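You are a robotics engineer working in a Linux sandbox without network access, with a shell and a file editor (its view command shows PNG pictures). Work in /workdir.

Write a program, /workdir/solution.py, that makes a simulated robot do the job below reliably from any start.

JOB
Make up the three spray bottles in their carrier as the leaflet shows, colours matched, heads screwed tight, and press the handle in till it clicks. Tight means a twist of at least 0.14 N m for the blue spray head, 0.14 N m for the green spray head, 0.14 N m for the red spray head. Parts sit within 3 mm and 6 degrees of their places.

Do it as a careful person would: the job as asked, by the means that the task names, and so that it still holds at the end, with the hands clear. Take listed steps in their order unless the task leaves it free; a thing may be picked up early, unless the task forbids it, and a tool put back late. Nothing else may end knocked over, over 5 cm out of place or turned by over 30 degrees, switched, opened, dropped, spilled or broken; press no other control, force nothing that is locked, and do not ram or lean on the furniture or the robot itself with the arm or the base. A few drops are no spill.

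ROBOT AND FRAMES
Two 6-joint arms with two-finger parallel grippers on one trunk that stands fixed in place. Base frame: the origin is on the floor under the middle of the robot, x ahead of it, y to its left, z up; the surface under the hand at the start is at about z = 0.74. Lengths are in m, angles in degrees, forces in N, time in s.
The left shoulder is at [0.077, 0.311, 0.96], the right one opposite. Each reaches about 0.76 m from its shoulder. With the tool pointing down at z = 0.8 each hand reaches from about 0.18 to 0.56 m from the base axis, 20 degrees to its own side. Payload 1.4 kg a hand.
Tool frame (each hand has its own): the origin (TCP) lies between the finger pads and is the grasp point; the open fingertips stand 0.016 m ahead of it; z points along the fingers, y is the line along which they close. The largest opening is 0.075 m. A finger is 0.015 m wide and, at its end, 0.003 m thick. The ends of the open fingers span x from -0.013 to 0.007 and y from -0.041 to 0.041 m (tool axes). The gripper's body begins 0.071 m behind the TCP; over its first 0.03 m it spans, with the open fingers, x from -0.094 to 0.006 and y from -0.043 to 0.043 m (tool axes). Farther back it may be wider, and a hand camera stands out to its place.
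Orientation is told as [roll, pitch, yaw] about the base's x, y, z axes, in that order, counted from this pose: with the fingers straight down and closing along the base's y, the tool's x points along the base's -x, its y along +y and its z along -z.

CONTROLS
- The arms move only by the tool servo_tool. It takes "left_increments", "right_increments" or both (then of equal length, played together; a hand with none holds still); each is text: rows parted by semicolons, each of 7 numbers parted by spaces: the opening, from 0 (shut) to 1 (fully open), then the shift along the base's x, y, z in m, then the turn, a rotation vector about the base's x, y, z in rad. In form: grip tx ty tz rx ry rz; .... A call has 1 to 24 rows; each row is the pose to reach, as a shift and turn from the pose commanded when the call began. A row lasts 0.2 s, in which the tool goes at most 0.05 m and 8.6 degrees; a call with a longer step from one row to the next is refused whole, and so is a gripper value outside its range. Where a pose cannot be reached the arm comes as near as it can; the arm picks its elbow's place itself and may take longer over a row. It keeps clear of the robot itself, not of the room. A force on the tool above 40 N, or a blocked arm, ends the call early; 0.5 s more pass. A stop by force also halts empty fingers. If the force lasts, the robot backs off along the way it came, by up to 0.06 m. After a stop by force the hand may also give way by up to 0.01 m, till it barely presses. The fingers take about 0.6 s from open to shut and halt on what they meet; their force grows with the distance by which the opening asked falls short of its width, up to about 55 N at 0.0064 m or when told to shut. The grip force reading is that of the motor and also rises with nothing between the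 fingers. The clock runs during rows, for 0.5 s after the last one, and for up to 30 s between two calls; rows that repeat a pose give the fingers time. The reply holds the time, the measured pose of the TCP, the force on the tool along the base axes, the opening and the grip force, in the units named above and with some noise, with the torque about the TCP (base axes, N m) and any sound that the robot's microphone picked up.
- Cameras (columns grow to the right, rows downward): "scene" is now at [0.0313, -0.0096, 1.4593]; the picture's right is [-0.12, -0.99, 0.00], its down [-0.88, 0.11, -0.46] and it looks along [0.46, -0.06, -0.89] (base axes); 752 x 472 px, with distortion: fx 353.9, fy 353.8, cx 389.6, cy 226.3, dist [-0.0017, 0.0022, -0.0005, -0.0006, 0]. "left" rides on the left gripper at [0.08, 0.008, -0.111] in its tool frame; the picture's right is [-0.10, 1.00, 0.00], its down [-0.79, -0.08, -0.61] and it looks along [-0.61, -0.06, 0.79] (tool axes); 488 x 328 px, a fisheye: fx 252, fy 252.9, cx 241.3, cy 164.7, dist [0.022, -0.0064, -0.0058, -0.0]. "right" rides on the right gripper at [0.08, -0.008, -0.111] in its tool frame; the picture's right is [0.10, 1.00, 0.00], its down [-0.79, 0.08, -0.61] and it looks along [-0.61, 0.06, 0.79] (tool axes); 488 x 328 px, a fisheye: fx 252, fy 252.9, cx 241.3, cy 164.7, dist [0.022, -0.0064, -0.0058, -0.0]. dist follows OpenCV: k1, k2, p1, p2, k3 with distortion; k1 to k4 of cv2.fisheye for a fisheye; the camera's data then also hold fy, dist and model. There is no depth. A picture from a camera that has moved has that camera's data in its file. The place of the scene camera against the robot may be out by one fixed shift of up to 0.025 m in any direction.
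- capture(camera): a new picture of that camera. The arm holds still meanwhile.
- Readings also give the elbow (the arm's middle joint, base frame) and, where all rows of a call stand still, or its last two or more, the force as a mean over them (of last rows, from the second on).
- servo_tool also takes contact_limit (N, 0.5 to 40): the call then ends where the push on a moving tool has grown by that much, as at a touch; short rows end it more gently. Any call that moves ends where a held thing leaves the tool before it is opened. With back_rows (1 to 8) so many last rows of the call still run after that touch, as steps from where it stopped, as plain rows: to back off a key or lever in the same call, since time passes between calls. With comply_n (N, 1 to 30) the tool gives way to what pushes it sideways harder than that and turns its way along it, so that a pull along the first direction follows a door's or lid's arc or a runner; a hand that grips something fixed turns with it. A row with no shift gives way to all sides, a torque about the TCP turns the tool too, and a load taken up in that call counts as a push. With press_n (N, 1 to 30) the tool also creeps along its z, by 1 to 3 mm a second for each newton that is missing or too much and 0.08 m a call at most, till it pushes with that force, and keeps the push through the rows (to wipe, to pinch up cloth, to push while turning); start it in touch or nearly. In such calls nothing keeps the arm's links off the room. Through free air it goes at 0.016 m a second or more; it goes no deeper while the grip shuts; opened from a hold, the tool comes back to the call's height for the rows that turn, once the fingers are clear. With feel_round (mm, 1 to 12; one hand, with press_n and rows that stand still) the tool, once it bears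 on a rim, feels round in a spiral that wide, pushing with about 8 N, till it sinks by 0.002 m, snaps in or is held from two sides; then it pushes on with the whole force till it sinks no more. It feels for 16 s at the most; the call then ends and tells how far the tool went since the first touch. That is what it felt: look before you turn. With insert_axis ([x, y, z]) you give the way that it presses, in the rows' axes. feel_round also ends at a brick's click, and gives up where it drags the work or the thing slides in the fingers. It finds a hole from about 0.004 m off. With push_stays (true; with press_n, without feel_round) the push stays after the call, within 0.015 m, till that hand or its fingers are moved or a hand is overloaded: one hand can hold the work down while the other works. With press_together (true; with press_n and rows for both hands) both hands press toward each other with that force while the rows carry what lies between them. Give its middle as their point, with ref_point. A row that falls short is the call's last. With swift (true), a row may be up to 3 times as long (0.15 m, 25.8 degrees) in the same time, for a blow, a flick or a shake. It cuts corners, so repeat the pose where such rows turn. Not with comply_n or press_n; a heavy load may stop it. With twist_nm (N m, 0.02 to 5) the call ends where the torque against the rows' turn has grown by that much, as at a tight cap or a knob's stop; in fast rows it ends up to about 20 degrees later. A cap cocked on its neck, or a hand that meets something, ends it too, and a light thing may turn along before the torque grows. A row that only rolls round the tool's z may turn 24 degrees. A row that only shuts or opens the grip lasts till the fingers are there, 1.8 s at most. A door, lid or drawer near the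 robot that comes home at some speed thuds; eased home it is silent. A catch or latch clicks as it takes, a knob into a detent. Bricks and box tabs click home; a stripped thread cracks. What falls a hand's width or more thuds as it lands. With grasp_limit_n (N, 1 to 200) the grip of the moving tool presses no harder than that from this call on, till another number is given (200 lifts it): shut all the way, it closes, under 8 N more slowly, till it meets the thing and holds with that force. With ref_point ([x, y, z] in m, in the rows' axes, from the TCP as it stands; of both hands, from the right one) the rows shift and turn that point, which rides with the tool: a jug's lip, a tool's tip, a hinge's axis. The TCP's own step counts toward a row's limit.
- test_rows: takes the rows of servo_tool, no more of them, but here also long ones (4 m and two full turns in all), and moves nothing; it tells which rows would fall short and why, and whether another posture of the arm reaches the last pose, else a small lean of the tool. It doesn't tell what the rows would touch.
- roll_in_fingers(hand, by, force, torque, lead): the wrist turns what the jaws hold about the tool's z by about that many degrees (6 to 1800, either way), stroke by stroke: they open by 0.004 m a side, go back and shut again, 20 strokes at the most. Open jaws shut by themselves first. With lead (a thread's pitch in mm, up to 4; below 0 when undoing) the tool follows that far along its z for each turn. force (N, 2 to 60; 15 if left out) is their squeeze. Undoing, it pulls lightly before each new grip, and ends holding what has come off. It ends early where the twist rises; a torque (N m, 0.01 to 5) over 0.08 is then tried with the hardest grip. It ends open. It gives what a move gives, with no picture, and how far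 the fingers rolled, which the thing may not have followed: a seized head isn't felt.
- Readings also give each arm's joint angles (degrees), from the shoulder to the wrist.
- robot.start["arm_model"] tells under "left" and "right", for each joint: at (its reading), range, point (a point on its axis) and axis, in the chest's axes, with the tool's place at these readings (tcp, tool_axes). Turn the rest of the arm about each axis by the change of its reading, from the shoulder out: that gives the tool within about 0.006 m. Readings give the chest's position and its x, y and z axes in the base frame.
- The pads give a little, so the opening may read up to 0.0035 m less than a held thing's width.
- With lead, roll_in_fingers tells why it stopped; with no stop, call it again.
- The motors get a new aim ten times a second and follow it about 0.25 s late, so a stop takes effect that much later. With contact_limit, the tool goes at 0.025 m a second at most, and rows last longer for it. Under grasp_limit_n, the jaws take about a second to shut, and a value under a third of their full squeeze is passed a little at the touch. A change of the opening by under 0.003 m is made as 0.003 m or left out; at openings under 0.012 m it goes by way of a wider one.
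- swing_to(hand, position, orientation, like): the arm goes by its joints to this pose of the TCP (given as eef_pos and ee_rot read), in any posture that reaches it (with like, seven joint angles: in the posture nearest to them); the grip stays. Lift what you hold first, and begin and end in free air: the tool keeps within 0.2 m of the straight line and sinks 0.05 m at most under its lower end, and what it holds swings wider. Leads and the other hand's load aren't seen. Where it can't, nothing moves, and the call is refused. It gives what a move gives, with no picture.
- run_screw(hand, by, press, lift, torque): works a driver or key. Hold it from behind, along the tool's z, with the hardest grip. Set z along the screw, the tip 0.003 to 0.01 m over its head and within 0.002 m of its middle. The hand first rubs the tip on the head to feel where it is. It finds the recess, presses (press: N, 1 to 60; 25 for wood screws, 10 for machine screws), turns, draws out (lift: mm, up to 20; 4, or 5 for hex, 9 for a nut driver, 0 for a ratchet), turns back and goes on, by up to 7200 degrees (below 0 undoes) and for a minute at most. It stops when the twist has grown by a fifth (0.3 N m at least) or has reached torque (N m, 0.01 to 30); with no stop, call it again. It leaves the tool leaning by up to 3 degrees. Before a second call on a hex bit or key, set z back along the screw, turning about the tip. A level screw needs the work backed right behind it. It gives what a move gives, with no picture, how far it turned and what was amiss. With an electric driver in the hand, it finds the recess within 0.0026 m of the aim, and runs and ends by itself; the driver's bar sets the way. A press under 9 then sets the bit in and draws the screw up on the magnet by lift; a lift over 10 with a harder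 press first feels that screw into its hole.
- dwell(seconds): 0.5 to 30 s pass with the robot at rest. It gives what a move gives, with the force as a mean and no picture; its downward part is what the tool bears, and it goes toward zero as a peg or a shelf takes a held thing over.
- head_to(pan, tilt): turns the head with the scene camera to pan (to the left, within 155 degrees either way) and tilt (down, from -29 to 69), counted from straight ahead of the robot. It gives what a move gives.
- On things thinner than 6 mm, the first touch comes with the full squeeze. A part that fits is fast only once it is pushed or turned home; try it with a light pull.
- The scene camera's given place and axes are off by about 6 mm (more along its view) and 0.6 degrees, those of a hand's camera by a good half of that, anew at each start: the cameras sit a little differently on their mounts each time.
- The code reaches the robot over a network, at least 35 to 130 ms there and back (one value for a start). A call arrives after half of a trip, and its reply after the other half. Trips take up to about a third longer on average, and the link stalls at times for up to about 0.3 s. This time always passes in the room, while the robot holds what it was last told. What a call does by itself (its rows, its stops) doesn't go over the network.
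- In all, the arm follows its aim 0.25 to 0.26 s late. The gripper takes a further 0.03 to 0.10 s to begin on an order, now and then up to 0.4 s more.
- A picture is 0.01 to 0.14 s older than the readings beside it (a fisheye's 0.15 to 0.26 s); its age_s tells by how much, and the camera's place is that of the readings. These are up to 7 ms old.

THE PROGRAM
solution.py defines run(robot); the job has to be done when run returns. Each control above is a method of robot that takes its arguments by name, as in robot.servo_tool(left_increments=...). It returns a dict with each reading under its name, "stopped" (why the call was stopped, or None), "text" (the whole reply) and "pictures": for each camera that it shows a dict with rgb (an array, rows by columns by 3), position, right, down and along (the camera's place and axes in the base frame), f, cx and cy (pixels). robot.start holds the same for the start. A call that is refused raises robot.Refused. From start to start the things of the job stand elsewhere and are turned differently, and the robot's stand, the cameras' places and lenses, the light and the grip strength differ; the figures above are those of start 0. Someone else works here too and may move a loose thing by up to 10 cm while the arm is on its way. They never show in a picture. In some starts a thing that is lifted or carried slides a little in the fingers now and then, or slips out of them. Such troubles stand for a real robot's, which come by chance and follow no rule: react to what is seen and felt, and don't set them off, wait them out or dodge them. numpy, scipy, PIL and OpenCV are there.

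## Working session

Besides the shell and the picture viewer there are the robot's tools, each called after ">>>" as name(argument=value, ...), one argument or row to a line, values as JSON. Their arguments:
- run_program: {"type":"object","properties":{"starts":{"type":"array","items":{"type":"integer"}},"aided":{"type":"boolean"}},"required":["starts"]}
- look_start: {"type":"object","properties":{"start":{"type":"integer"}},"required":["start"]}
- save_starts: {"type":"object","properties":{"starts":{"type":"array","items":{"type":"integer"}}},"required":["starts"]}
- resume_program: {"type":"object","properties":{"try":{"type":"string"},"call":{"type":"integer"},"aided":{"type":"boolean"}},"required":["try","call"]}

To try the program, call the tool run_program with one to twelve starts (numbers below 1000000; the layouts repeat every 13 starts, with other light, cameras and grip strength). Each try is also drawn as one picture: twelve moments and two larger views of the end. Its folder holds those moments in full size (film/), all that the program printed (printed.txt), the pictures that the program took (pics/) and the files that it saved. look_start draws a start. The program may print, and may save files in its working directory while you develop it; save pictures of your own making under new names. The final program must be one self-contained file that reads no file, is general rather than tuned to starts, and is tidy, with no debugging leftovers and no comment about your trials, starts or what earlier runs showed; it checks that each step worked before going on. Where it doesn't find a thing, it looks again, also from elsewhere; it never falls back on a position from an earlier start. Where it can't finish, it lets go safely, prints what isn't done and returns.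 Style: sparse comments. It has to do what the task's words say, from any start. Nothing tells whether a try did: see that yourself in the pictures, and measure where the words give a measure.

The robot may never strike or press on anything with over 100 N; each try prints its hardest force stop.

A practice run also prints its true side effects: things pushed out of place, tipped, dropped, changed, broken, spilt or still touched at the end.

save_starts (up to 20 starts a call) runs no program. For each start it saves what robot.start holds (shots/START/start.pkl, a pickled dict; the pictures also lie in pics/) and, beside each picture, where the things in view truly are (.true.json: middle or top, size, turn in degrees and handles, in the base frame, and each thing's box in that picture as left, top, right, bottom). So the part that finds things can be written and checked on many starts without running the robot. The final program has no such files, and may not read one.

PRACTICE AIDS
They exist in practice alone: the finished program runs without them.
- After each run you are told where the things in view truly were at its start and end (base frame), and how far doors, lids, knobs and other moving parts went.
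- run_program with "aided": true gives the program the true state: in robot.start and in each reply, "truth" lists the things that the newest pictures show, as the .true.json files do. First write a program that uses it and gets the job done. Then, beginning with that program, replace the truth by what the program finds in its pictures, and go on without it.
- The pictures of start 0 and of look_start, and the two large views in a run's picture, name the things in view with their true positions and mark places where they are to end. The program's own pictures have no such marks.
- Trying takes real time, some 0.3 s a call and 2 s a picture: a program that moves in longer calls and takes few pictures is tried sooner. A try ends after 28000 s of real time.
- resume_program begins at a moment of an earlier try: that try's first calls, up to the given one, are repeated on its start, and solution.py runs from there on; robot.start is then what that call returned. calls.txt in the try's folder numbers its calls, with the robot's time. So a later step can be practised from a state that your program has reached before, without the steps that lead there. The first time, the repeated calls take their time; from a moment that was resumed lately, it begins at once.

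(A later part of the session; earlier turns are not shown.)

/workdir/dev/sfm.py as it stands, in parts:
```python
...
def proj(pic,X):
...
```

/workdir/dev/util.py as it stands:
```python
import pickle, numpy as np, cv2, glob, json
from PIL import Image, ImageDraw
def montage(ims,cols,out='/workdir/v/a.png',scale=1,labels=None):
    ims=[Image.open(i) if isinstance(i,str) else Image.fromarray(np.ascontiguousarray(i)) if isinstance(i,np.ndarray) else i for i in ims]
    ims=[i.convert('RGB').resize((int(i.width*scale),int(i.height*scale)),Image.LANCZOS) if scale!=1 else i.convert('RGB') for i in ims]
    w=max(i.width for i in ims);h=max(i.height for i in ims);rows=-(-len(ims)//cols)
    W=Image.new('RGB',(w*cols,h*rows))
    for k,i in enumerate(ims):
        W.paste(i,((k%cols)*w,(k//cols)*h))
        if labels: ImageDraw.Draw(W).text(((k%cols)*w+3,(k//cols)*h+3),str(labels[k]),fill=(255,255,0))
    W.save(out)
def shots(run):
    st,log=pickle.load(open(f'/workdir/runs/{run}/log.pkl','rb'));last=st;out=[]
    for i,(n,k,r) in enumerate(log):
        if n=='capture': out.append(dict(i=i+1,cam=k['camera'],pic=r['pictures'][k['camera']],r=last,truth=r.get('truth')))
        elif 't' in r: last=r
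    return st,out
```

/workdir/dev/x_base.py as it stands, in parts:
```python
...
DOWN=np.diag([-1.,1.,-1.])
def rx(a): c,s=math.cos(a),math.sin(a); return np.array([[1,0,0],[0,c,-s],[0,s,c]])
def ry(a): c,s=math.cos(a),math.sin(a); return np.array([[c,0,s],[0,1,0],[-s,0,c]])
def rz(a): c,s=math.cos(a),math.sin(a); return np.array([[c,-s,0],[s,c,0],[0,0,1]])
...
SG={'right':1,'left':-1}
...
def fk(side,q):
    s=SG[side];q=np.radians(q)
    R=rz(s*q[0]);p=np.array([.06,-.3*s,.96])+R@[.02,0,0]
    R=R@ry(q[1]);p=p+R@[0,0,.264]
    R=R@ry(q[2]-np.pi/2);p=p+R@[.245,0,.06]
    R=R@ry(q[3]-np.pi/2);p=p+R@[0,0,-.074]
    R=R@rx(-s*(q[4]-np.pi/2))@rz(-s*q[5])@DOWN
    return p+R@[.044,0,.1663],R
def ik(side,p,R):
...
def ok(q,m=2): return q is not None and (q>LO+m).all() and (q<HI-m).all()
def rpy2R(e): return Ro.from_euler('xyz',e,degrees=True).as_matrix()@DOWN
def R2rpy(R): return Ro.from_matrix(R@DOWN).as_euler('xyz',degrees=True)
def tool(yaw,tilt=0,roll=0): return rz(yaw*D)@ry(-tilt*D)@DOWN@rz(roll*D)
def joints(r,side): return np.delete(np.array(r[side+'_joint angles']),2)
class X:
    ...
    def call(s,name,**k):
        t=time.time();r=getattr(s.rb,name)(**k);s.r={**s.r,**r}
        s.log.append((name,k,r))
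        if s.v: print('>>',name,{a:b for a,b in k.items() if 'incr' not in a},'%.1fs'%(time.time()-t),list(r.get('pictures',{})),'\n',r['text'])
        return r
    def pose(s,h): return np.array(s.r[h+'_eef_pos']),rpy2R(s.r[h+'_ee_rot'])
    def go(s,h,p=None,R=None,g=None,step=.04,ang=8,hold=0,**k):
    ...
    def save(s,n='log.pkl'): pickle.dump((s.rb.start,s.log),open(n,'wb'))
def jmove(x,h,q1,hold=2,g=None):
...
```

```bash
cd /workdir; cat > dev/kfit.py <<'E'
import sys;sys.path.insert(0,'/workdir/dev')
from sfm import *
from scipy.optimize import least_squares
def chain(side,q):
    s=SG[side];q=np.radians(q);A=[];P=[]
    p=np.array([.06,-.3*s,.96]);A.append([0,0,s]);P.append(p)
    R=rz(s*q[0]);p=p+R@[.02,0,0];A.append(R[:,1]);P.append(p)
    R=R@ry(q[1]);p=p+R@[0,0,.264];A.append(R[:,1]);P.append(p)
    R=R@ry(q[2]-np.pi/2);p=p+R@[.245,0,.06];A.append(R[:,1]);P.append(p)
    R=R@ry(q[3]-np.pi/2);p=p+R@[0,0,-.074];A.append(-s*R[:,0]);P.append(p)
    R=R@rx(-s*(q[4]-np.pi/2));A.append(-s*R[:,2]);P.append(p)
    R=R@rz(-s*q[5])@DOWN
    return np.array(A,float),np.array(P),p+R@[.044,0,.1663],R
def grav(side,q):
    A,P,p,R=chain(side,q)
    M=[(1,1.4,(P[1]+P[2])/2),(2,1.0,(P[2]+P[3])/2),(3,.45,(P[3]+P[4])/2),(4,.4,P[4]+R[:,2]*.02),(5,.75,P[4]+R@[.008,0,.08])]
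    return np.array([sum(A[j]@np.cross(c-P[j],[0,0,-9.81*m]) for k,m,c in M if k>=j) for j in range(6)])
def data(run,h):
    S=[s for s in pickle.load(open(f'/workdir/dev/cal_{run}.pkl','rb')) if s['cam']==h and s['n']>50]
    st,log=pickle.load(open(f'/workdir/runs/{run}/log.pkl','rb'));Q=[joints(st,h)]
    for n,k,r in log: Q.append(joints(r,h) if 't' in r else Q[-1])
    for s in S:
        s['q']=joints(s['r'],h);d=np.zeros(6)
        for j in range(6):
            for i in range(s['i'],-1,-1):
                if abs(Q[i][j]-s['q'][j])>.7: d[j]=np.sign(s['q'][j]-Q[i][j]);break
        s['dir']=d;s['tau']=grav(h,s['q'])
    return S
if __name__=='__main__':
  for run in sys.argv[2:]:
    for h in SG:
        S=data(run,h);mode=sys.argv[1]
        def res(x):
            out=[]
            for s in S:
                p0,R0=fk(h,s['q']);dq=x[:6]+x[18:24]*s['tau']*('g' in mode)+x[24:30]*s['dir']*('d' in mode)+x[30:36]*np.tanh(s['tau']/.1)*('s' in mode)+x[36:42]*(s['q']-[30,10,90,60,90,0])/57.3*('k' in mode)
                p,R=fk(h,s['q']+dq)
                Rb=Ro.from_rotvec(x[9:12]*D).as_matrix();b=np.array([.06,-.3*SG[h],.96]);p=Rb@(p-b)+b+x[6:9]*1e-3;R=Rb@R
                c=p+R@(R0.T@(s['p']-p0)+x[12:15]*1e-3);Rc=R@Ro.from_rotvec(x[15:18]*D).as_matrix()@R0.T@s['R']
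                out.append(np.r_[(s['Pt']-c)*1e3,Ro.from_matrix(s['Rt']@Rc.T).as_rotvec()/D*4])
            return np.r_[np.ravel(out),x*.03]
        o=least_squares(res,np.zeros(42),loss='soft_l1');x=o.x;r=o.fun[:-42].reshape(-1,6)
        print(run,h,'rms mm',(1.48*np.median(abs(r[:,:3]),0)).round(2),'deg',(1.48*np.median(abs(r[:,3:]),0)/4).round(2))
        print('   off',x[:6].round(1),'base',x[6:12].round(1),'mount',x[12:18].round(1));print('   ',*[(n,x[i:i+6].round(2)) for n,i in (('g',18),('d',24),('s',30),('k',36)) if n in mode])
E
for m in 0 g gds gdsk; do echo == $m; python3 dev/kfit.py $m 004_start2 004_start3 004_start15; done
```

```text
== 0
004_start2 right rms mm [0.74 0.69 0.47] deg [0.13 0.15 0.11]
   off [ 0.   0.4 -0.1 -1.7 -0.8  4.3] base [-6.6 -3.5  0.  -0.6 -0.3 -0. ] mount [ 3.1 -5.3  0.2  0.  -0.1 -2. ]
   
004_start2 left rms mm [0.73 0.55 0.59] deg [0.12 0.09 0.1 ]
   off [-0.1  0.1  0.1  2.1 -0.7 -3.2] base [ 9.3 -0.6 -3.6  0.1 -0.1  0.1] mount [ 1.1 -6.1 -6.3 -0.  -0.2 -1.3]
   
004_start3 right rms mm [0.7  0.57 0.54] deg [0.12 0.13 0.15]
   off [ 0.5 -0.  -0.1  5.   3.   4.9] base [18.   2.  -8.6 -0.   0.2  0.5] mount [-3.8 -9.2 -0.3  0.  -0.1 -6.4]
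   
004_start3 left rms mm [0.4  0.66 0.6 ] deg [0.12 0.16 0.11]
   off [ 0.3 -0.1  0.2  3.   2.2 -1.5] base [13.4 -5.4 -3.2  0.4  0.1 -0.3] mount [-2.1 -0.4 -1.4 -0.  -0.5  0.3]
   
004_start15 right rms mm [0.62 0.67 0.57] deg [0.14 0.13 0.12]
   off [ 0.   0.3  0.1 -1.7 -0.7 -2.4] base [-5.6 -3.2  0.4 -0.5 -0.2  0. ] mount [-0.7  6.5 -3.9 -0.1  0.2  4.7]
   
004_start15 left rms mm [0.52 0.62 0.71] deg [0.11 0.1  0.15]
   off [-0.1  0.3 -0.2  2.3 -0.7 -4. ] base [ 8.4 -0.  -4.1  0.1 -0.1  0.1] mount [ 0.7 -5.2 -3.7 -0.2 -0.4 -2.3]
   
== g
004_start2 right rms mm [0.74 0.61 0.45] deg [0.07 0.07 0.14]
   off [-0.   0.4  0.9 -1.9 -0.8  5.8] base [-5.7 -2.7  0.3 -0.2 -0.7  0. ] mount [ 2.7 -8.8  0.8  0.  -0.  -3.6]
    ('g', array([ 0.  ,  0.04, -0.13,  0.47,  0.77,  0.82]))
004_start2 left rms mm [0.51 0.56 0.67] deg [0.08 0.09 0.1 ]
   off [-0.1  0.1  1.3  1.9 -0.7 -1.5] base [10.  -0.8 -3.5 -0.1 -0.4  0.1] mount [ 1.1 -2.5 -5.8 -0.  -0.1  0.4]
    ('g', array([-0.  ,  0.03, -0.19,  0.59,  0.62,  1.63]))
004_start3 right rms mm [0.54 0.56 0.52] deg [0.1  0.08 0.16]
   off [ 0.5  0.3 -0.3  4.9  3.1  3.8] base [18.2  2.3 -8.4  0.4 -0.2  0.5] mount [-3.4 -6.9  0.6  0.  -0.  -5.3]
    ('g', array([0.  , 0.01, 0.04, 0.33, 0.62, 1.88]))
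004_start3 left rms mm [0.46 0.76 0.48] deg [0.1  0.08 0.11]
   off [ 0.3  0.  -0.9  3.   2.2 -4.5] base [13.8 -5.5 -2.9  0.2 -0.3 -0.3] mount [-1.8 -6.8 -0.3 -0.  -0.5 -2.7]
    ('g', array([-0.  ,  0.03,  0.19,  0.28,  0.82,  2.18]))
004_start15 right rms mm [0.58 0.61 0.72] deg [0.06 0.07 0.13]
   off [ 0.   0.4  0.8 -1.9 -0.8 -1.5] base [-4.7 -2.5  0.7 -0.2 -0.6  0. ] mount [-0.7  4.4 -3.4 -0.1  0.3  3.7]
    ('g', array([ 0.  ,  0.03, -0.09,  0.38,  0.73,  0.49]))
004_start15 left rms mm [0.53 0.53 0.6 ] deg [0.08 0.09 0.12]
   off [-0.1  0.3  1.2  2.1 -0.8 -4.8] base [ 9.  -0.2 -4.  -0.1 -0.4  0.1] mount [ 0.9 -7.  -3.2 -0.2 -0.4 -3.1]
    ('g', array([ 0.  ,  0.01, -0.23,  0.71,  0.64,  1.46]))
== gds
004_start2 right rms mm [0.55 0.45 0.35] deg [0.05 0.06 0.08]
   off [ 0.   0.3  0.4 -1.8 -0.8  6. ] base [-6.  -2.8  0.  -0.1 -0.8 -0. ] mount [ 2.7 -9.2  0.7  0.  -0.  -3.7]
    ('g', array([ 0.  ,  0.04, -0.11,  0.46,  0.15, -0.1 ])) ('d', array([-0.09, -0.02,  0.01,  0.02, -0.05,  0.03])) ('s', array([-0.  ,  0.26,  0.36,  0.02,  0.18,  0.06]))
004_start2 left rms mm [0.42 0.64 0.66] deg [0.06 0.09 0.1 ]
   off [-0.1  0.   0.5  1.9 -0.7 -1.4] base [ 9.8 -0.7 -3.5 -0.  -0.3  0.1] mount [ 1.1 -2.4 -5.9 -0.  -0.1  0.4]
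    ('g', array([-0.  ,  0.04, -0.15,  0.41,  0.1 , -2.07])) ('d', array([-0.03, -0.03,  0.01, -0.  , -0.04, -0.03])) ('s', array([0.  , 0.02, 0.51, 0.14, 0.13, 0.26]))
004_start3 right rms mm [0.49 0.49 0.42] deg [0.08 0.07 0.1 ]
   off [ 0.5  0.2 -0.3  5.   3.1  4.4] base [17.9  2.1 -8.6  0.4 -0.3  0.5] mount [-3.6 -8.1  0.5 -0.  -0.  -5.9]
    ('g', array([-0.  ,  0.02,  0.07,  0.24,  0.19,  7.86])) ('d', array([-0.1 , -0.03,  0.01, -0.02, -0.04, -0.05])) ('s', array([ 0.  ,  0.17, -0.32,  0.07,  0.11, -0.74]))
004_start3 left rms mm [0.48 0.57 0.47] deg [0.05 0.09 0.08]
   off [ 0.2  0.  -0.4  2.9  2.2 -5.2] base [13.4 -5.4 -3.1  0.2 -0.3 -0.3] mount [-1.8 -8.2 -1.2 -0.1 -0.5 -3.4]
    ('g', array([-0.  ,  0.04,  0.18,  0.08,  0.41, -0.41])) ('d', array([-0.12, -0.05,  0.  ,  0.03, -0.05, -0.04])) ('s', array([-0.  ,  0.05, -0.43,  0.13,  0.08,  0.07]))
004_start15 right rms mm [0.5  0.47 0.62] deg [0.05 0.07 0.08]
   off [ 0.   0.2  0.3 -1.9 -0.8 -0.7] base [-5.  -2.7  0.3 -0.2 -0.6  0. ] mount [-0.8  2.9 -3.5 -0.1  0.3  3. ]
    ('g', array([ 0.  ,  0.04, -0.07,  0.32,  0.09,  3.43])) ('d', array([-0.09, -0.  ,  0.03,  0.03, -0.04, -0.01])) ('s', array([-0.  ,  0.23,  0.29,  0.06,  0.2 , -0.38]))
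004_start15 left rms mm [0.55 0.44 0.52] deg [0.05 0.08 0.1 ]
   off [-0.1  0.1  0.4  2.  -0.7 -3.9] base [ 8.7 -0.1 -4.  -0.1 -0.4  0.1] mount [ 0.8 -5.3 -3.3 -0.2 -0.4 -2.3]
    ('g', array([-0.  ,  0.02, -0.18,  0.47,  0.05, -6.37])) ('d', array([-0.04, -0.05, -0.02, -0.02, -0.04, -0.05])) ('s', array([-0.  ,  0.14,  0.42,  0.17,  0.16,  0.64]))
== gdsk
004_start2 right rms mm [0.54 0.49 0.35] deg [0.05 0.05 0.08]
   off [-0.   0.3  0.3 -1.9 -0.8  6.2] base [-6.  -2.8  0.3 -0.1 -0.7 -0. ] mount [ 2.6 -9.6  0.9  0.  -0.  -3.9]
    ('g', array([-0.  ,  0.03, -0.09,  0.52,  0.22, -2.74])) ('d', array([-0.1 , -0.02,  0.01,  0.01, -0.05,  0.01])) ('s', array([0.  , 0.29, 0.32, 0.01, 0.18, 0.45])) ('k', array([0.06, 0.12, 0.02, 0.11, 0.05, 0.04]))
004_start2 left rms mm [0.41 0.64 0.52] deg [0.06 0.08 0.08]
   off [-0.1  0.1  0.5  1.8 -0.7 -1.2] base [ 9.8 -0.5 -3.1 -0.  -0.3  0. ] mount [ 1.1 -2.  -5.6 -0.  -0.1  0.6]
    ('g', array([ 0.  ,  0.02, -0.13,  0.62,  0.34,  0.52])) ('d', array([-0.04, -0.04, -0.02, -0.03, -0.04, -0.01])) ('s', array([ 0.  ,  0.06,  0.46,  0.13,  0.14, -0.01])) ('k', array([ 0.1 ,  0.22,  0.18,  0.37,  0.2 , -0.03]))
004_start3 right rms mm [0.54 0.5  0.44] deg [0.08 0.07 0.1 ]
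   off [ 0.5  0.6 -0.7  5.   3.1  4. ] base [17.9  2.1 -8.3  0.4 -0.2  0.5] mount [-3.6 -7.3  0.9 -0.  -0.  -5.5]
    ('g', array([-0.  , -0.1 ,  0.22,  0.09,  0.23,  5.34])) ('d', array([-0.11, -0.02,  0.02, -0.02, -0.05, -0.07])) ('s', array([ 0.  ,  0.58, -0.71,  0.09,  0.09, -0.26])) ('k', array([ 0.12,  0.95, -0.11, -0.13,  0.  ,  0.08]))
004_start3 left rms mm [0.44 0.58 0.52] deg [0.04 0.08 0.09]
   off [ 0.3 -0.2 -0.1  2.7  2.2 -4.9] base [13.6 -5.5 -2.7  0.2 -0.3 -0.3] mount [-1.8 -7.6 -1.3 -0.1 -0.5 -3.1]
    ('g', array([-0.  ,  0.1 ,  0.11,  0.15, -0.58, -1.01])) ('d', array([-0.12, -0.04,  0.01,  0.01, -0.04, -0.05])) ('s', array([ 0.  , -0.19, -0.12,  0.14,  0.09,  0.2 ])) ('k', array([ 0.02, -0.6 , -0.13,  0.06, -0.57,  0.02]))
004_start15 right rms mm [0.48 0.45 0.6 ] deg [0.06 0.06 0.09]
   off [ 0.   0.   0.5 -2.  -0.8 -0.2] base [-5.  -2.6  0.6 -0.2 -0.6  0. ] mount [-0.9  1.8 -3.7 -0.1  0.3  2.5]
    ('g', array([-0.  ,  0.1 , -0.13,  0.48,  0.13,  2.51])) ('d', array([-0.09, -0.  ,  0.03,  0.01, -0.04, -0.01])) ('s', array([ 0.  ,  0.01,  0.5 ,  0.05,  0.2 , -0.28])) ('k', array([ 0.  , -0.5 ,  0.  ,  0.24,  0.03,  0.01]))
004_start15 left rms mm [0.6  0.5  0.53] deg [0.05 0.08 0.09]
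   off [-0.1  0.2  0.4  2.1 -0.8 -3.8] base [ 8.9 -0.1 -4.1 -0.1 -0.4  0.1] mount [ 0.7 -4.9 -3.  -0.2 -0.4 -2.1]
    ('g', array([-0.  , -0.  , -0.19,  0.44, -1.82, -5.63])) ('d', array([-0.05, -0.06, -0.03, -0.02, -0.04, -0.05])) ('s', array([0.  , 0.21, 0.45, 0.17, 0.2 , 0.78])) ('k', array([ 0.06,  0.23,  0.03, -0.05, -1.  ,  0.04]))
```

```bash
cd /workdir
cat > dev/kfit2.py <<'E'
import sys;sys.path.insert(0,'/workdir/dev')
from kfit import *
runs=['004_start2','004_start3','004_start15']
DS=[(r,h,data(r,h)) for r in runs for h in SG]
def res(x):
    out=[];G=x[:12]
    for n,(run,h,S) in enumerate(DS):
        y=x[12+n*15:27+n*15]
        for s in S:
            p0,R0=fk(h,s['q']);dq=y[:6]+G[:6]*s['tau']+G[6:12]*s['dir']
            p,R=fk(h,s['q']+dq);p=p+y[6:9]*1e-3
            c=p+R@(R0.T@(s['p']-p0)+y[9:12]*1e-3);Rc=R@Ro.from_rotvec(y[12:15]*D).as_matrix()@R0.T@s['R']
            out.append(np.r_[(s['Pt']-c)*1e3,Ro.from_matrix(s['Rt']@Rc.T).as_rotvec()/D*4]*2)
    pri=np.r_[[1]*6,[.3]*6,np.tile([.3,.5,.5,4,4,4,20,20,20,3.5,3.5,3.5,.35,.35,.35],len(DS))]
    return np.r_[np.ravel(out),x/pri]
o=least_squares(res,np.zeros(12+15*len(DS)),loss='soft_l1',f_scale=2,max_nfev=12);x=o.x;r=o.fun[:-len(x)].reshape(-1,6)/2
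print(1.48*np.median(abs(r),0),x[:12].round(3))
for n,(run,h,S) in enumerate(DS): print(run,h,x[12+n*15:27+n*15].round(2).tolist())
print(grav('right',[0,30,80,70,90,0]),grav('right',[0,30,80,10,90,0]),grav('right',[0,30,80,70,50,0]))
E
python3 dev/kfit2.py
```

```text
[0.9213 1.1626 1.2361 0.6168 0.5805 0.5592] [ 0.     0.001 -0.01   0.419  0.251 -0.064 -0.084 -0.027  0.011  0.025 -0.057 -0.011]
004_start2 right [0.19, -0.34, 0.87, -1.85, -0.23, 1.79, -3.59, -0.24, -0.72, 3.28, 0.31, -0.59, 0.01, -0.1, 0.45]
004_start2 left [-0.36, 0.94, -0.67, 1.97, -0.68, -0.72, 3.92, 1.35, 0.8, 0.54, -0.42, -1.78, -0.05, -0.14, 1.4]
004_start3 right [0.15, 2.31, -0.93, 3.31, 2.6, -0.54, 6.32, -0.97, 0.8, -2.45, 0.79, 2.08, 0.19, -0.01, -1.62]
004_start3 left [0.18, 2.05, -1.47, 2.74, 2.45, -1.56, 4.47, -2.51, 1.07, -2.11, 0.18, 1.07, -0.02, -0.53, 0.6]
004_start15 right [0.19, -0.2, 0.43, -1.51, -0.23, 0.79, -3.58, -0.83, -0.39, -1.2, -0.37, -2.64, -0.12, 0.25, 1.43]
004_start15 left [-0.44, 0.85, -0.53, 1.87, -0.7, -1.52, 4.01, 1.2, 0.35, 0.26, 0.48, -0.46, -0.2, -0.37, 0.35]
[ 0.      9.38    5.1068 -0.0589  0.      0.    ] [ 0.     10.8516  6.5783  1.4127  0.      0.    ] [ 0.      9.38    5.1068 -0.0589  0.4288 -0.0378]
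```

```bash
cd /workdir; cat > dev/gn.py <<'E'
import numpy as np
def gn(res,x,sig,it=8,c=2.5,h=1e-3):
    x=np.array(x,float);x0=x.copy();sig=np.array(sig,float)
    for _ in range(it):
        r=res(x);J=np.array([(res(x+e*h*s)-r)/h for e,s in zip(np.eye(len(x)),sig)]).T
        w=1/(1+(r/c)**2) if _>1 else np.ones(len(r))
        x=x-sig*np.linalg.solve(J.T@(J*w[:,None])+np.eye(len(x)),J.T@(w*r)+(x-x0)/sig)
    return x,res(x)
E
python3 - <<'E'
import re
s=open('/workdir/dev/kfit2.py').read()
s=s.replace("from kfit import *","from kfit import *\nfrom gn import gn")
s=s.replace("    pri=np.r_","    return np.ravel(out)\npri=np.r_").replace("    return np.r_[np.ravel(out),x/pri]\n","")
s=re.sub(r"o=least_squares.*\n","x,r=gn(res,np.zeros(len(pri)),pri,5);r=r.reshape(-1,6)/2\n",s)
open('/workdir/dev/kfit2.py','w').write(s)
E
python3 dev/kfit2.py
```

```text
[0.5494 0.5917 0.6724 0.5478 0.38   0.4729] [ 0.     0.032 -0.007  0.381  0.206 -0.138 -0.075 -0.036 -0.003  0.006 -0.05  -0.013]
004_start2 right [-0.06, 0.41, -0.39, -1.54, -0.33, 2.01, -8.2, -2.02, -0.69, 3.55, -0.51, 0.63, 0.03, -0.09, -0.0]
004_start2 left [-0.14, -0.02, -0.03, 2.09, -0.62, -1.85, 8.72, -0.72, -3.63, 1.05, -3.22, -5.92, -0.03, -0.16, 0.08]
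004_start3 right [1.0, -0.15, -0.2, 4.93, 2.93, -1.31, 18.09, 1.68, -9.01, -2.74, 3.96, -0.04, 0.01, -0.04, -0.13]
004_start3 left [0.47, 0.11, -0.03, 3.03, 2.49, -1.87, 12.4, -6.18, -3.66, -1.91, -0.97, -1.17, -0.02, -0.53, 0.02]
004_start15 right [0.01, 0.35, -0.12, -1.7, -0.3, 2.0, -6.79, -1.92, 0.11, -1.2, -3.18, -3.34, -0.11, 0.25, 0.07]
004_start15 left [-0.23, 0.05, -0.32, 2.26, -0.63, -1.68, 7.85, -0.13, -4.16, 0.52, -0.24, -3.37, -0.17, -0.39, 0.01]
[ 0.      9.38    5.1068 -0.0589  0.      0.    ] [ 0.     10.8516  6.5783  1.4127  0.      0.    ] [ 0.      9.38    5.1068 -0.0589  0.4288 -0.0378]
```

```bash
cd /workdir; cat >> dev/x_base.py <<'E'
def chain(side,q):
    s=SG[side];q=np.radians(q);A=[];P=[]
    p=np.array([.06,-.3*s,.96]);A.append([0,0,s]);P.append(p)
    R=rz(s*q[0]);p=p+R@[.02,0,0];A.append(R[:,1]);P.append(p)
    R=R@ry(q[1]);p=p+R@[0,0,.264];A.append(R[:,1]);P.append(p)
    R=R@ry(q[2]-np.pi/2);p=p+R@[.245,0,.06];A.append(R[:,1]);P.append(p)
    R=R@ry(q[3]-np.pi/2);p=p+R@[0,0,-.074];A.append(-s*R[:,0]);P.append(p)
    R=R@rx(-s*(q[4]-np.pi/2));A.append(-s*R[:,2]);P.append(p)
    R=R@rz(-s*q[5])@DOWN
    return np.array(A,float),np.array(P),p+R@[.044,0,.1663],R
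def grav(side,q):
    A,P,p,R=chain(side,q)
    M=[(1,1.4,(P[1]+P[2])/2),(2,1.0,(P[2]+P[3])/2),(3,.45,(P[3]+P[4])/2),(4,.4,P[4]+R[:,2]*.02),(5,.75,P[4]+R@[.008,0,.08])]
    return np.array([sum(A[j]@np.cross(c-P[j],[0,0,-9.81*m]) for k,m,c in M if k>=j) for j in range(6)])
CAL2={'right':np.array([-0.06,0.41,-0.39,-1.54,-0.33,2.01,-8.2,-2.02,-0.69,3.55,-0.51,0.63,0.03,-0.09,0]),'left':np.array([-0.14,-0.02,-0.03,2.09,-0.62,-1.85,8.72,-0.72,-3.63,1.05,-3.22,-5.92,-0.03,-0.16,0.08])}
SAG=np.array([0,.032,-.007,.381,.206,0])
def tfk(h,q):
    y=CAL2[h];p,R=fk(h,q+y[:6]+SAG*grav(h,q));return p+y[6:9]*1e-3,R
def tik(h,p,R):
    y=CAL2[h];q=ik(h,np.asarray(p)-y[6:9]*1e-3,R)
    if q is None: return None
    return q-y[:6]-SAG*grav(h,q)
def tpose(x,h): return tfk(h,ik(h,*x.pose(h)))
def tcam(h,r,pic):
    p0,R0=np.array(r[h+'_eef_pos']),rpy2R(r[h+'_ee_rot']);p,R=tfk(h,ik(h,p0,R0));y=CAL2[h]
    Rc=np.c_[pic['right'],pic['down'],pic['along']]
    return p+R@(R0.T@(pic['position']-p0)+y[9:12]*1e-3),R@Ro.from_rotvec(y[12:15]*D).as_matrix()@R0.T@Rc
def tj(x,h,p,R,**k):
    q=tik(h,p,R)
    if not ok(q,1): print('NO IK',h,p,q);return None
    return jmove(x,h,q,**k)
def tl(x,h,p,R,**k):
    q=tik(h,p,R)
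    if not ok(q,1): print('NO IK',h,p,q);return None
    return x.go(h,*fk(h,q),**k)
def az(h,p): return math.degrees(math.atan2(p[1]+.3*SG[h],p[0]-.06))
def show(x,h,tag=''):
    r=x.r;p,R=tpose(x,h);print(tag,'#%d t=%.1f'%(len(x.log),r['t']),p,R2rpy(R).round(1),'F',r[h+'_force'],'T',r[h+'_ft_torque'],'open',r[h+'_opening'],r[h+'_grip_force'],{k:v for k,v in x.log[-1][2].items() if v and k not in ('text','truth','pictures','t') and not k.startswith(('left_','right_','chest','head pan')) and 'allow' not in k})
E
cat > dev/x3.py <<'E'
def run(robot):
    x=X(robot)
    x.call('head_to',pan=0,tilt=55)
    def view(h,p,yaw,tilt,roll=0):
        if tj(x,h,np.array(p),tool(yaw,tilt,roll)): x.call('capture',camera=h);show(x,h)
    view('left',[.38,.2,.95],-20,30)
    view('left',[.41,.17,.91],-20,55)
    view('left',[.40,.175,.86],-20,55)
    view('left',[.41,.17,.93],-20,30)
    view('left',[.49,.21,.93],-10,55)
    view('left',[.51,.22,.915],-10,45)
    view('left',[.38,.26,.95],-10,10)
    view('left',[.346,.241,.80],-10,0)
    view('left',[.35,.241,.80],-10,30)
    view('left',[.35,.241,.97],-10,30)
    view('right',[.34,-.2,.92],20,30)
    for yaw,tilt in ((0,0),(40,0),(90,0),(-45,0),(-80,0),(10,40),(45,45),(70,45),(85,40)):
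        d=np.array([math.cos(yaw*D),math.sin(yaw*D),0])
        view('right',np.array([.37,-.152,.855])+d*.01,yaw,tilt)
    view('right',[.38,-.2,.95],20,30)
    view('right',[.49,-.19,.99],15,55)
    view('right',[.48,-.19,.86],15,55)
    view('right',[.35,-.2,.98],20,30)
    view('right',[.39,-.08,1.0],30,50)
    view('right',[.50,0.,.96],35,55)
    view('right',[.30,-.1,1.0],45,10)
    for g in (1,0):
        for yaw,tilt,roll in ((45,10,0),(45,10,60),(45,10,-45),(45,10,-100),(45,10,110),(50,60,0),(50,60,90),(50,60,-90)):
            tj(x,'right',np.array([.30,-.04,1.0]),tool(yaw,tilt,roll),g=g)
            if yaw==45 and roll==0: tj(x,'left',np.array([.30,.13,1.04]),tool(-75,60))
            x.call('capture',camera='left');x.call('capture',camera='scene')
    x.save()
E
cat dev/x_base.py dev/x3.py > solution.py
```

```text
(no output)
```

>>> run_program(
  starts=[2],
)

```text
start 2: the program ran to its end; ended at 127 s after 109 calls; force stops 0; side effects: none; picture: runs/005_start2/film.png
truly, at the start (base frame, m): bottle carrier middle [0.394, 0.008, 0.769], turned -88.0 degrees; blue spray bottle middle [0.336, 0.415, 0.815], turned 97.0 degrees; blue neck ring middle [0.333, 0.314, 0.754], turned -27.0 degrees; dip tube middle [0.527, 0.339, 0.823], turned -90.0 degrees; green spray bottle middle [0.613, 0.348, 0.815], turned 100.0 degrees; green neck ring middle [0.346, 0.241, 0.754], turned 35.0 degrees; dip tube middle [0.528, 0.279, 0.822], turned -90.0 degrees; red spray bottle middle [0.439, 0.161, 0.815], turned -44.0 degrees; red neck ring middle [0.466, 0.429, 0.752], turned -109.0 degrees; dip tube middle [0.528, 0.219, 0.822], turned -90.0 degrees; blue spray head middle [0.416, -0.274, 0.768], turned 86.0 degrees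; green spray head middle [0.37, -0.152, 0.791], turned 0.0 degrees; red spray head middle [0.353, -0.373, 0.761], turned -45.0 degrees; carrying handle middle [0.526, -0.191, 0.864], turned -90.0 degrees; drying rack middle [0.381, -0.227, 0.759], turned -90.0 degrees; brown carton right bottom flap middle [0.334, 0.72, 0.744], turned to -0.0 degrees (shut 90.0, open 0.0)
truly, at the end (base frame, m): bottle carrier middle [0.394, 0.008, 0.769], turned -88.0 degrees; blue spray bottle middle [0.336, 0.415, 0.815], turned 97.0 degrees; blue neck ring middle [0.333, 0.314, 0.754], turned -27.0 degrees; dip tube middle [0.527, 0.339, 0.822], turned -90.0 degrees; green spray bottle middle [0.613, 0.348, 0.815], turned 100.0 degrees; green neck ring middle [0.346, 0.241, 0.754], turned 35.0 degrees; dip tube middle [0.528, 0.279, 0.822], turned -90.0 degrees; red spray bottle middle [0.439, 0.16, 0.815], turned -46.0 degrees; red neck ring middle [0.466, 0.429, 0.751], turned -109.0 degrees; dip tube middle [0.528, 0.219, 0.822], turned -90.0 degrees; blue spray head middle [0.416, -0.274, 0.768], turned 86.0 degrees; green spray head middle [0.37, -0.152, 0.791], turned 0.0 degrees; red spray head middle [0.353, -0.373, 0.761], turned -45.0 degrees; carrying handle middle [0.532, -0.193, 0.865], turned -88.0 degrees; drying rack middle [0.381, -0.227, 0.759], turned -90.0 degrees; beige work board middle [0.529, 0.029, 0.744], turned -90.0 degrees
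truly, parts that move: brown carton right bottom flap turns from 90 (shut) to 0 (open) degrees: -0 at the start, -0 to -0 on the way, -0 at the end
1.4, -0.3, -0.5] T [0.01, -0.06, -0.01] open 0.075 0.0 {}
 #15 t=14.1 [0.3805 0.2592 0.9483] [  0.1 -10.1  -9.9] F [0.4, -0.7, 1.1] T [0.0, -0.02, 0.0] open 0.075 0.1 {}
 #17 t=15.9 [0.368  0.2216 0.8075] [ -5.7  -5.8 -10.1] F [-1.7, 1.6, 21.5] T [-1.57, -1.54, 0.01] open 0.075 0.0 {}
 #19 t=17.7 [0.3484 0.2412 0.8005] [ -0.1 -29.4 -10. ] F [1.1, 0.3, -0.2] T [-0.04, 0.06, -0.01] open 0.075 0.1 {}
 #21 t=19.7 [0.3511 0.2408 0.9675] [ -0.1 -29.9 -10.1] F [0.6, -0.6, -0.5] T [-0.01, 0.0, -0.01] open 0.075 0.1 {}
 #23 t=21.9 [ 0.3375 -0.2012  0.9204] [  0.  -29.8  20.3] F [0.5, 0.9, 0.7] T [0.0, 0.01, 0.02] open 0.075 0.1 {}
 #25 t=23.9 [ 0.3807 -0.1513  0.8566] [ 0.1 -0.2  0.1] F [-1.4, -1.4, -0.3] T [-0.01, 0.02, 0.02] open 0.075 0.0 {}
 #27 t=25.9 [ 0.3776 -0.1444  0.8561] [ 0.  -0.1 39.7] F [-0.6, -0.9, -0.7] T [-0.01, 0.0, -0.02] open 0.075 0.0 {}
 #29 t=28.3 [ 0.3702 -0.1412  0.8539] [ 0.3  0.1 89.6] F [-0.1, 0.3, -1.1] T [0.03, 0.0, 0.0] open 0.075 0.0 {}
 #31 t=32.7 [ 0.3767 -0.1593  0.8546] [ -0.1   0.1 -44.8] F [-0.3, -0.4, -1.1] T [0.0, -0.02, -0.02] open 0.075 0.1 {}
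 #33 t=34.7 [ 0.3705 -0.1621  0.8548] [ -0.    0.1 -79.7] F [2.1, 1.1, -0.5] T [0.01, 0.02, 0.0] open 0.075 0.0 {}
 #35 t=38.3 [ 0.3784 -0.1501  0.8545] [  0.6 -39.7   9.2] F [1.8, 0.5, 0.7] T [0.03, 0.02, -0.03] open 0.075 0.0 {}
 #37 t=40.3 [ 0.3767 -0.1454  0.8541] [  0.2 -44.7  44.2] F [1.2, -0.2, -0.1] T [-0.01, 0.02, -0.01] open 0.075 0.0 {}
 #39 t=42.1 [ 0.3742 -0.143   0.8549] [ -0.1 -45.   69.7] F [-0.1, -1.0, -0.1] T [0.02, -0.01, 0.01] open 0.075 0.1 {}
 #41 t=43.5 [ 0.372  -0.1433  0.8554] [ -0.1 -40.   84.7] F [-1.4, -0.3, -0.1] T [-0.02, -0.04, 0.0] open 0.075 0.0 {}
 #43 t=46.3 [ 0.3797 -0.2011  0.9508] [  0.2 -30.2  20. ] F [0.8, 1.0, 0.5] T [-0.03, -0.01, 0.0] open 0.075 0.0 {}
 #45 t=48.1 [ 0.4875 -0.19    0.9887] [  0.1 -54.5  15.1] F [0.7, 0.2, -0.3] T [0.02, 0.02, 0.0] open 0.075 0.0 {}
 #47 t=49.9 [ 0.4789 -0.1902  0.8612] [ -0.  -54.8  15.2] F [-0.1, -0.3, 1.6] T [-0.02, 0.04, 0.02] open 0.075 0.1 {}
 #49 t=52.1 [ 0.351  -0.2011  0.9802] [ -0.1 -30.3  19.9] F [1.5, 0.4, 0.6] T [0.01, 0.01, -0.07] open 0.075 0.0 {}
 #51 t=53.7 [ 0.3908 -0.0806  1.0009] [  0.  -49.5  30.2] F [-0.3, -0.4, 0.5] T [-0.02, -0.02, 0.01] open 0.075 0.1 {}
 #53 t=55.5 [ 0.4987 -0.0018  0.9593] [  0.4 -54.2  34.3] F [-1.2, -0.5, -0.1] T [-0.02, 0.02, -0.02] open 0.075 0.1 {}
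 #55 t=57.9 [ 0.2994 -0.1003  0.9986] [  0.  -10.   44.7] F [0.1, -0.5, -0.6] T [0.03, 0.0, 0.0] open 0.075 0.1 {}
```

```bash
cd /workdir; head -8 runs/005_start2/printed.txt | cut -c1-150; python3 -c "
import sys;sys.path.insert(0,'dev')
from util import *
st,S=shots('005_start2')
D={s['i']:s for s in S}
print([(s['i'],s['cam'][0]) for s in S])
ii=[5,7,11,13,19,35,39,41,45,47,53,27]
montage([D[i]['pic']['rgb'][::-1,::-1] for i in ii],3,labels=ii)
"
```

```text
 #3 t=3.9 [0.3791 0.2016 0.9511] [  0.2 -29.4 -20.3] F [0.2, 0.3, 0.4] T [-0.03, 0.02, 0.0] open 0.075 0.0 {}
 #5 t=5.7 [0.4088 0.1698 0.9092] [  0.3 -54.6 -20.4] F [0.5, -0.2, 0.1] T [0.0, 0.04, -0.02] open 0.075 0.0 {}
 #7 t=7.1 [0.3989 0.1754 0.8611] [  0.2 -54.9 -20. ] F [0.2, -0.2, 0.8] T [0.04, 0.03, -0.01] open 0.075 0.1 {}
 #9 t=8.9 [0.4109 0.1692 0.9309] [  0.1 -30.3 -20.3] F [-0.7, 0.1, -0.7] T [0.0, 0.01, -0.02] open 0.075 0.2 {}
 #11 t=10.7 [0.4901 0.21   0.929 ] [  0.1 -54.6 -10.5] F [-0.6, -0.3, -0.2] T [0.02, 0.03, 0.02] open 0.075 0.0 {}
 #13 t=12.1 [0.511  0.2201 0.9165] [ -0.1 -45.4  -9.7] F [-1.4, -0.3, -0.5] T [0.01, -0.06, -0.01] open 0.075 0.0 {}
 #15 t=14.1 [0.3805 0.2592 0.9483] [  0.1 -10.1  -9.9] F [0.4, -0.7, 1.1] T [0.0, -0.02, 0.0] open 0.075 0.1 {}
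 #17 t=15.9 [0.368  0.2216 0.8075] [ -5.7  -5.8 -10.1] F [-1.7, 1.6, 21.5] T [-1.57, -1.54, 0.01] open 0.075 0.0 {}
[(3, 'l'), (5, 'l'), (7, 'l'), (9, 'l'), (11, 'l'), (13, 'l'), (15, 'l'), (17, 'l'), (19, 'l'), (21, 'l'), (23, 'r'), (25, 'r'), (27, 'r'), (29, 'r'), (31, 'r'), (33, 'r'), (35, 'r'), (37, 'r'), (39, 'r'), (41, 'r'), (43, 'r'), (45, 'r'), (47, 'r'), (49, 'r'), (51, 'r'), (53, 'r'), (55, 'r'), (58, 'l'), (59, 's'), (61, 'l'), (62, 's'), (64, 'l'), (65, 's'), (67, 'l'), (68, 's'), (71, 'l'), (72, 's'), (74, 'l'), (75, 's'), (77, 'l'), (78, 's'), (81, 'l'), (82, 's'), (85, 'l'), (86, 's'), (88, 'l'), (89, 's'), (91, 'l'), (92, 's'), (94, 'l'), (95, 's'), (98, 'l'), (99, 's'), (101, 'l'), (102, 's'), (104, 'l'), (105, 's'), (108, 'l'), (109, 's')]
```

View /workdir/v/a.png

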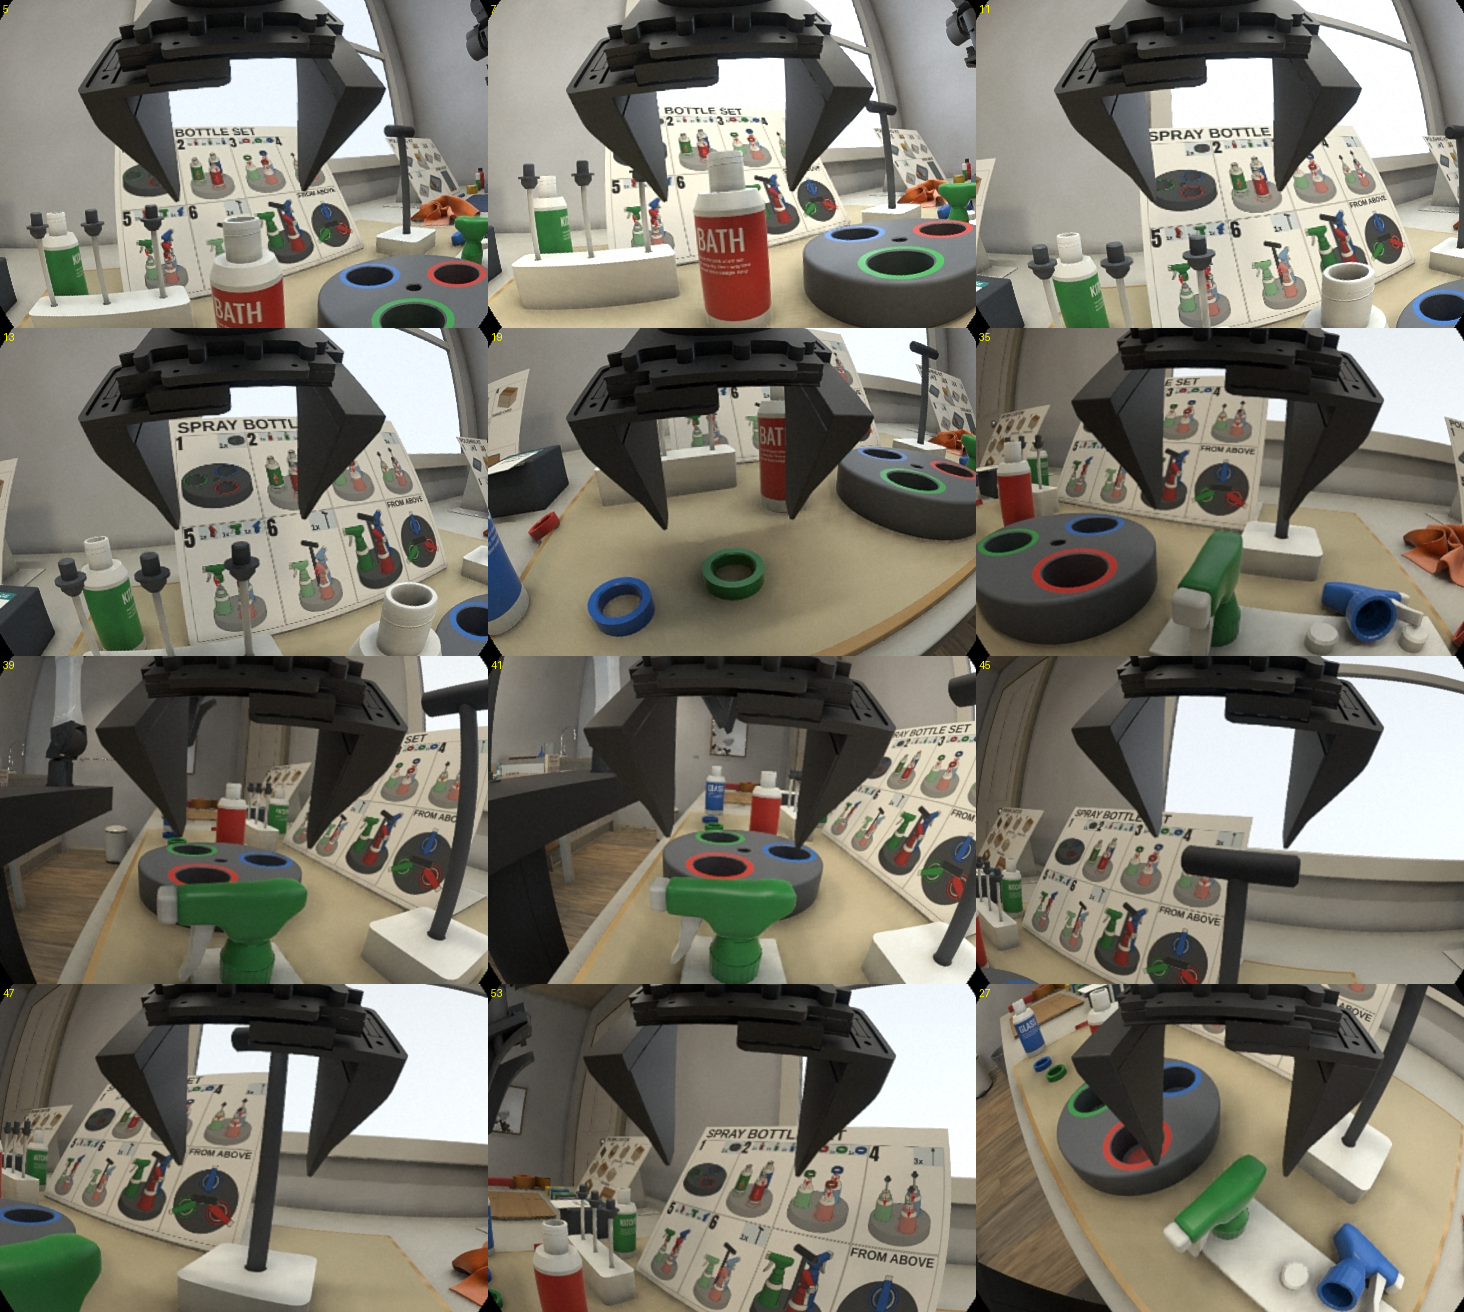

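```bash
cd /workdir; cat > dev/ortho.py <<'E'
import sys;sys.path.insert(0,'/workdir/dev')
from sfm import *
def ortho(pic,cam,o,u,v,ur,vr,ppm=5,grid=10):
    p,R=cam;a=np.arange(ur[0],ur[1],1/ppm);b=np.arange(vr[1],vr[0],-1/ppm)
    A,B=np.meshgrid(a,b);X=np.asarray(o)+A[...,None]*1e-3*np.asarray(u)+B[...,None]*1e-3*np.asarray(v)
    uv=proj(pic,(X.reshape(-1,3)-p)@R).reshape(A.shape+(2,)).astype(np.float32)
    im=cv2.remap(pic['rgb'],uv[...,0],uv[...,1],cv2.INTER_CUBIC);im=(255*(im/255.)**.75).astype(np.uint8);ov=im.copy()
    for g in range(-300,1200,grid):
        if ur[0]<=g<ur[1]: x=int((g-ur[0])*ppm);cv2.line(ov,(x,0),(x,9999),(255,255,0),1)
        if vr[0]<g<=vr[1]: y=int((vr[1]-g)*ppm);cv2.line(ov,(0,y),(9999,y),(255,255,0),1)
    im=cv2.addWeighted(im,.7,ov,.3,0)
    for g in range(-300,1200,grid):
        if ur[0]<=g<ur[1] and g%(2*grid)==0: cv2.putText(im,str(g),(int((g-ur[0])*ppm),12),0,.4,(255,0,255),1)
        if vr[0]<g<=vr[1]: cv2.putText(im,str(g),(0,int((vr[1]-g)*ppm)),0,.4,(255,0,255),1)
    return im
def facing(s,o,ur,vr,**k):
    cam=tcam(s['cam'],s['r'],s['pic']);d=np.asarray(o)-cam[0];u=np.cross(d,[0,0,1]);u/=np.linalg.norm(u)
    return ortho(s['pic'],cam,o,u,[0,0,1],ur,vr,**k)
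E
python3 -c "
import sys;sys.path.insert(0,'dev')
from ortho import *
st,S=shots('005_start2');S={s['i']:s for s in S}
a=facing(S[7],[.439,.161,.749],(-40,40),(-5,145),ppm=6)
b=facing(S[7],[.528,.219,.749],(-25,25),(-5,145),ppm=6)
s=S[41];c=ortho(s['pic'],tcam('right',s['r'],s['pic']),[.37,-.152,.757],[-1,0,0],[0,0,1],(-60,55),(0,75),ppm=6)
s=S[13];d=facing(s,[.528,.219,.749],(-25,25),(110,150),ppm=10,grid=5)
W=np.zeros((900,1480,3),np.uint8);W[:,:480]=a;W[:,480:780]=b;W[:450,790:]=c;W[470:870,790:1290]=d
montage([W],1)
"
```

```text
(no output)
```

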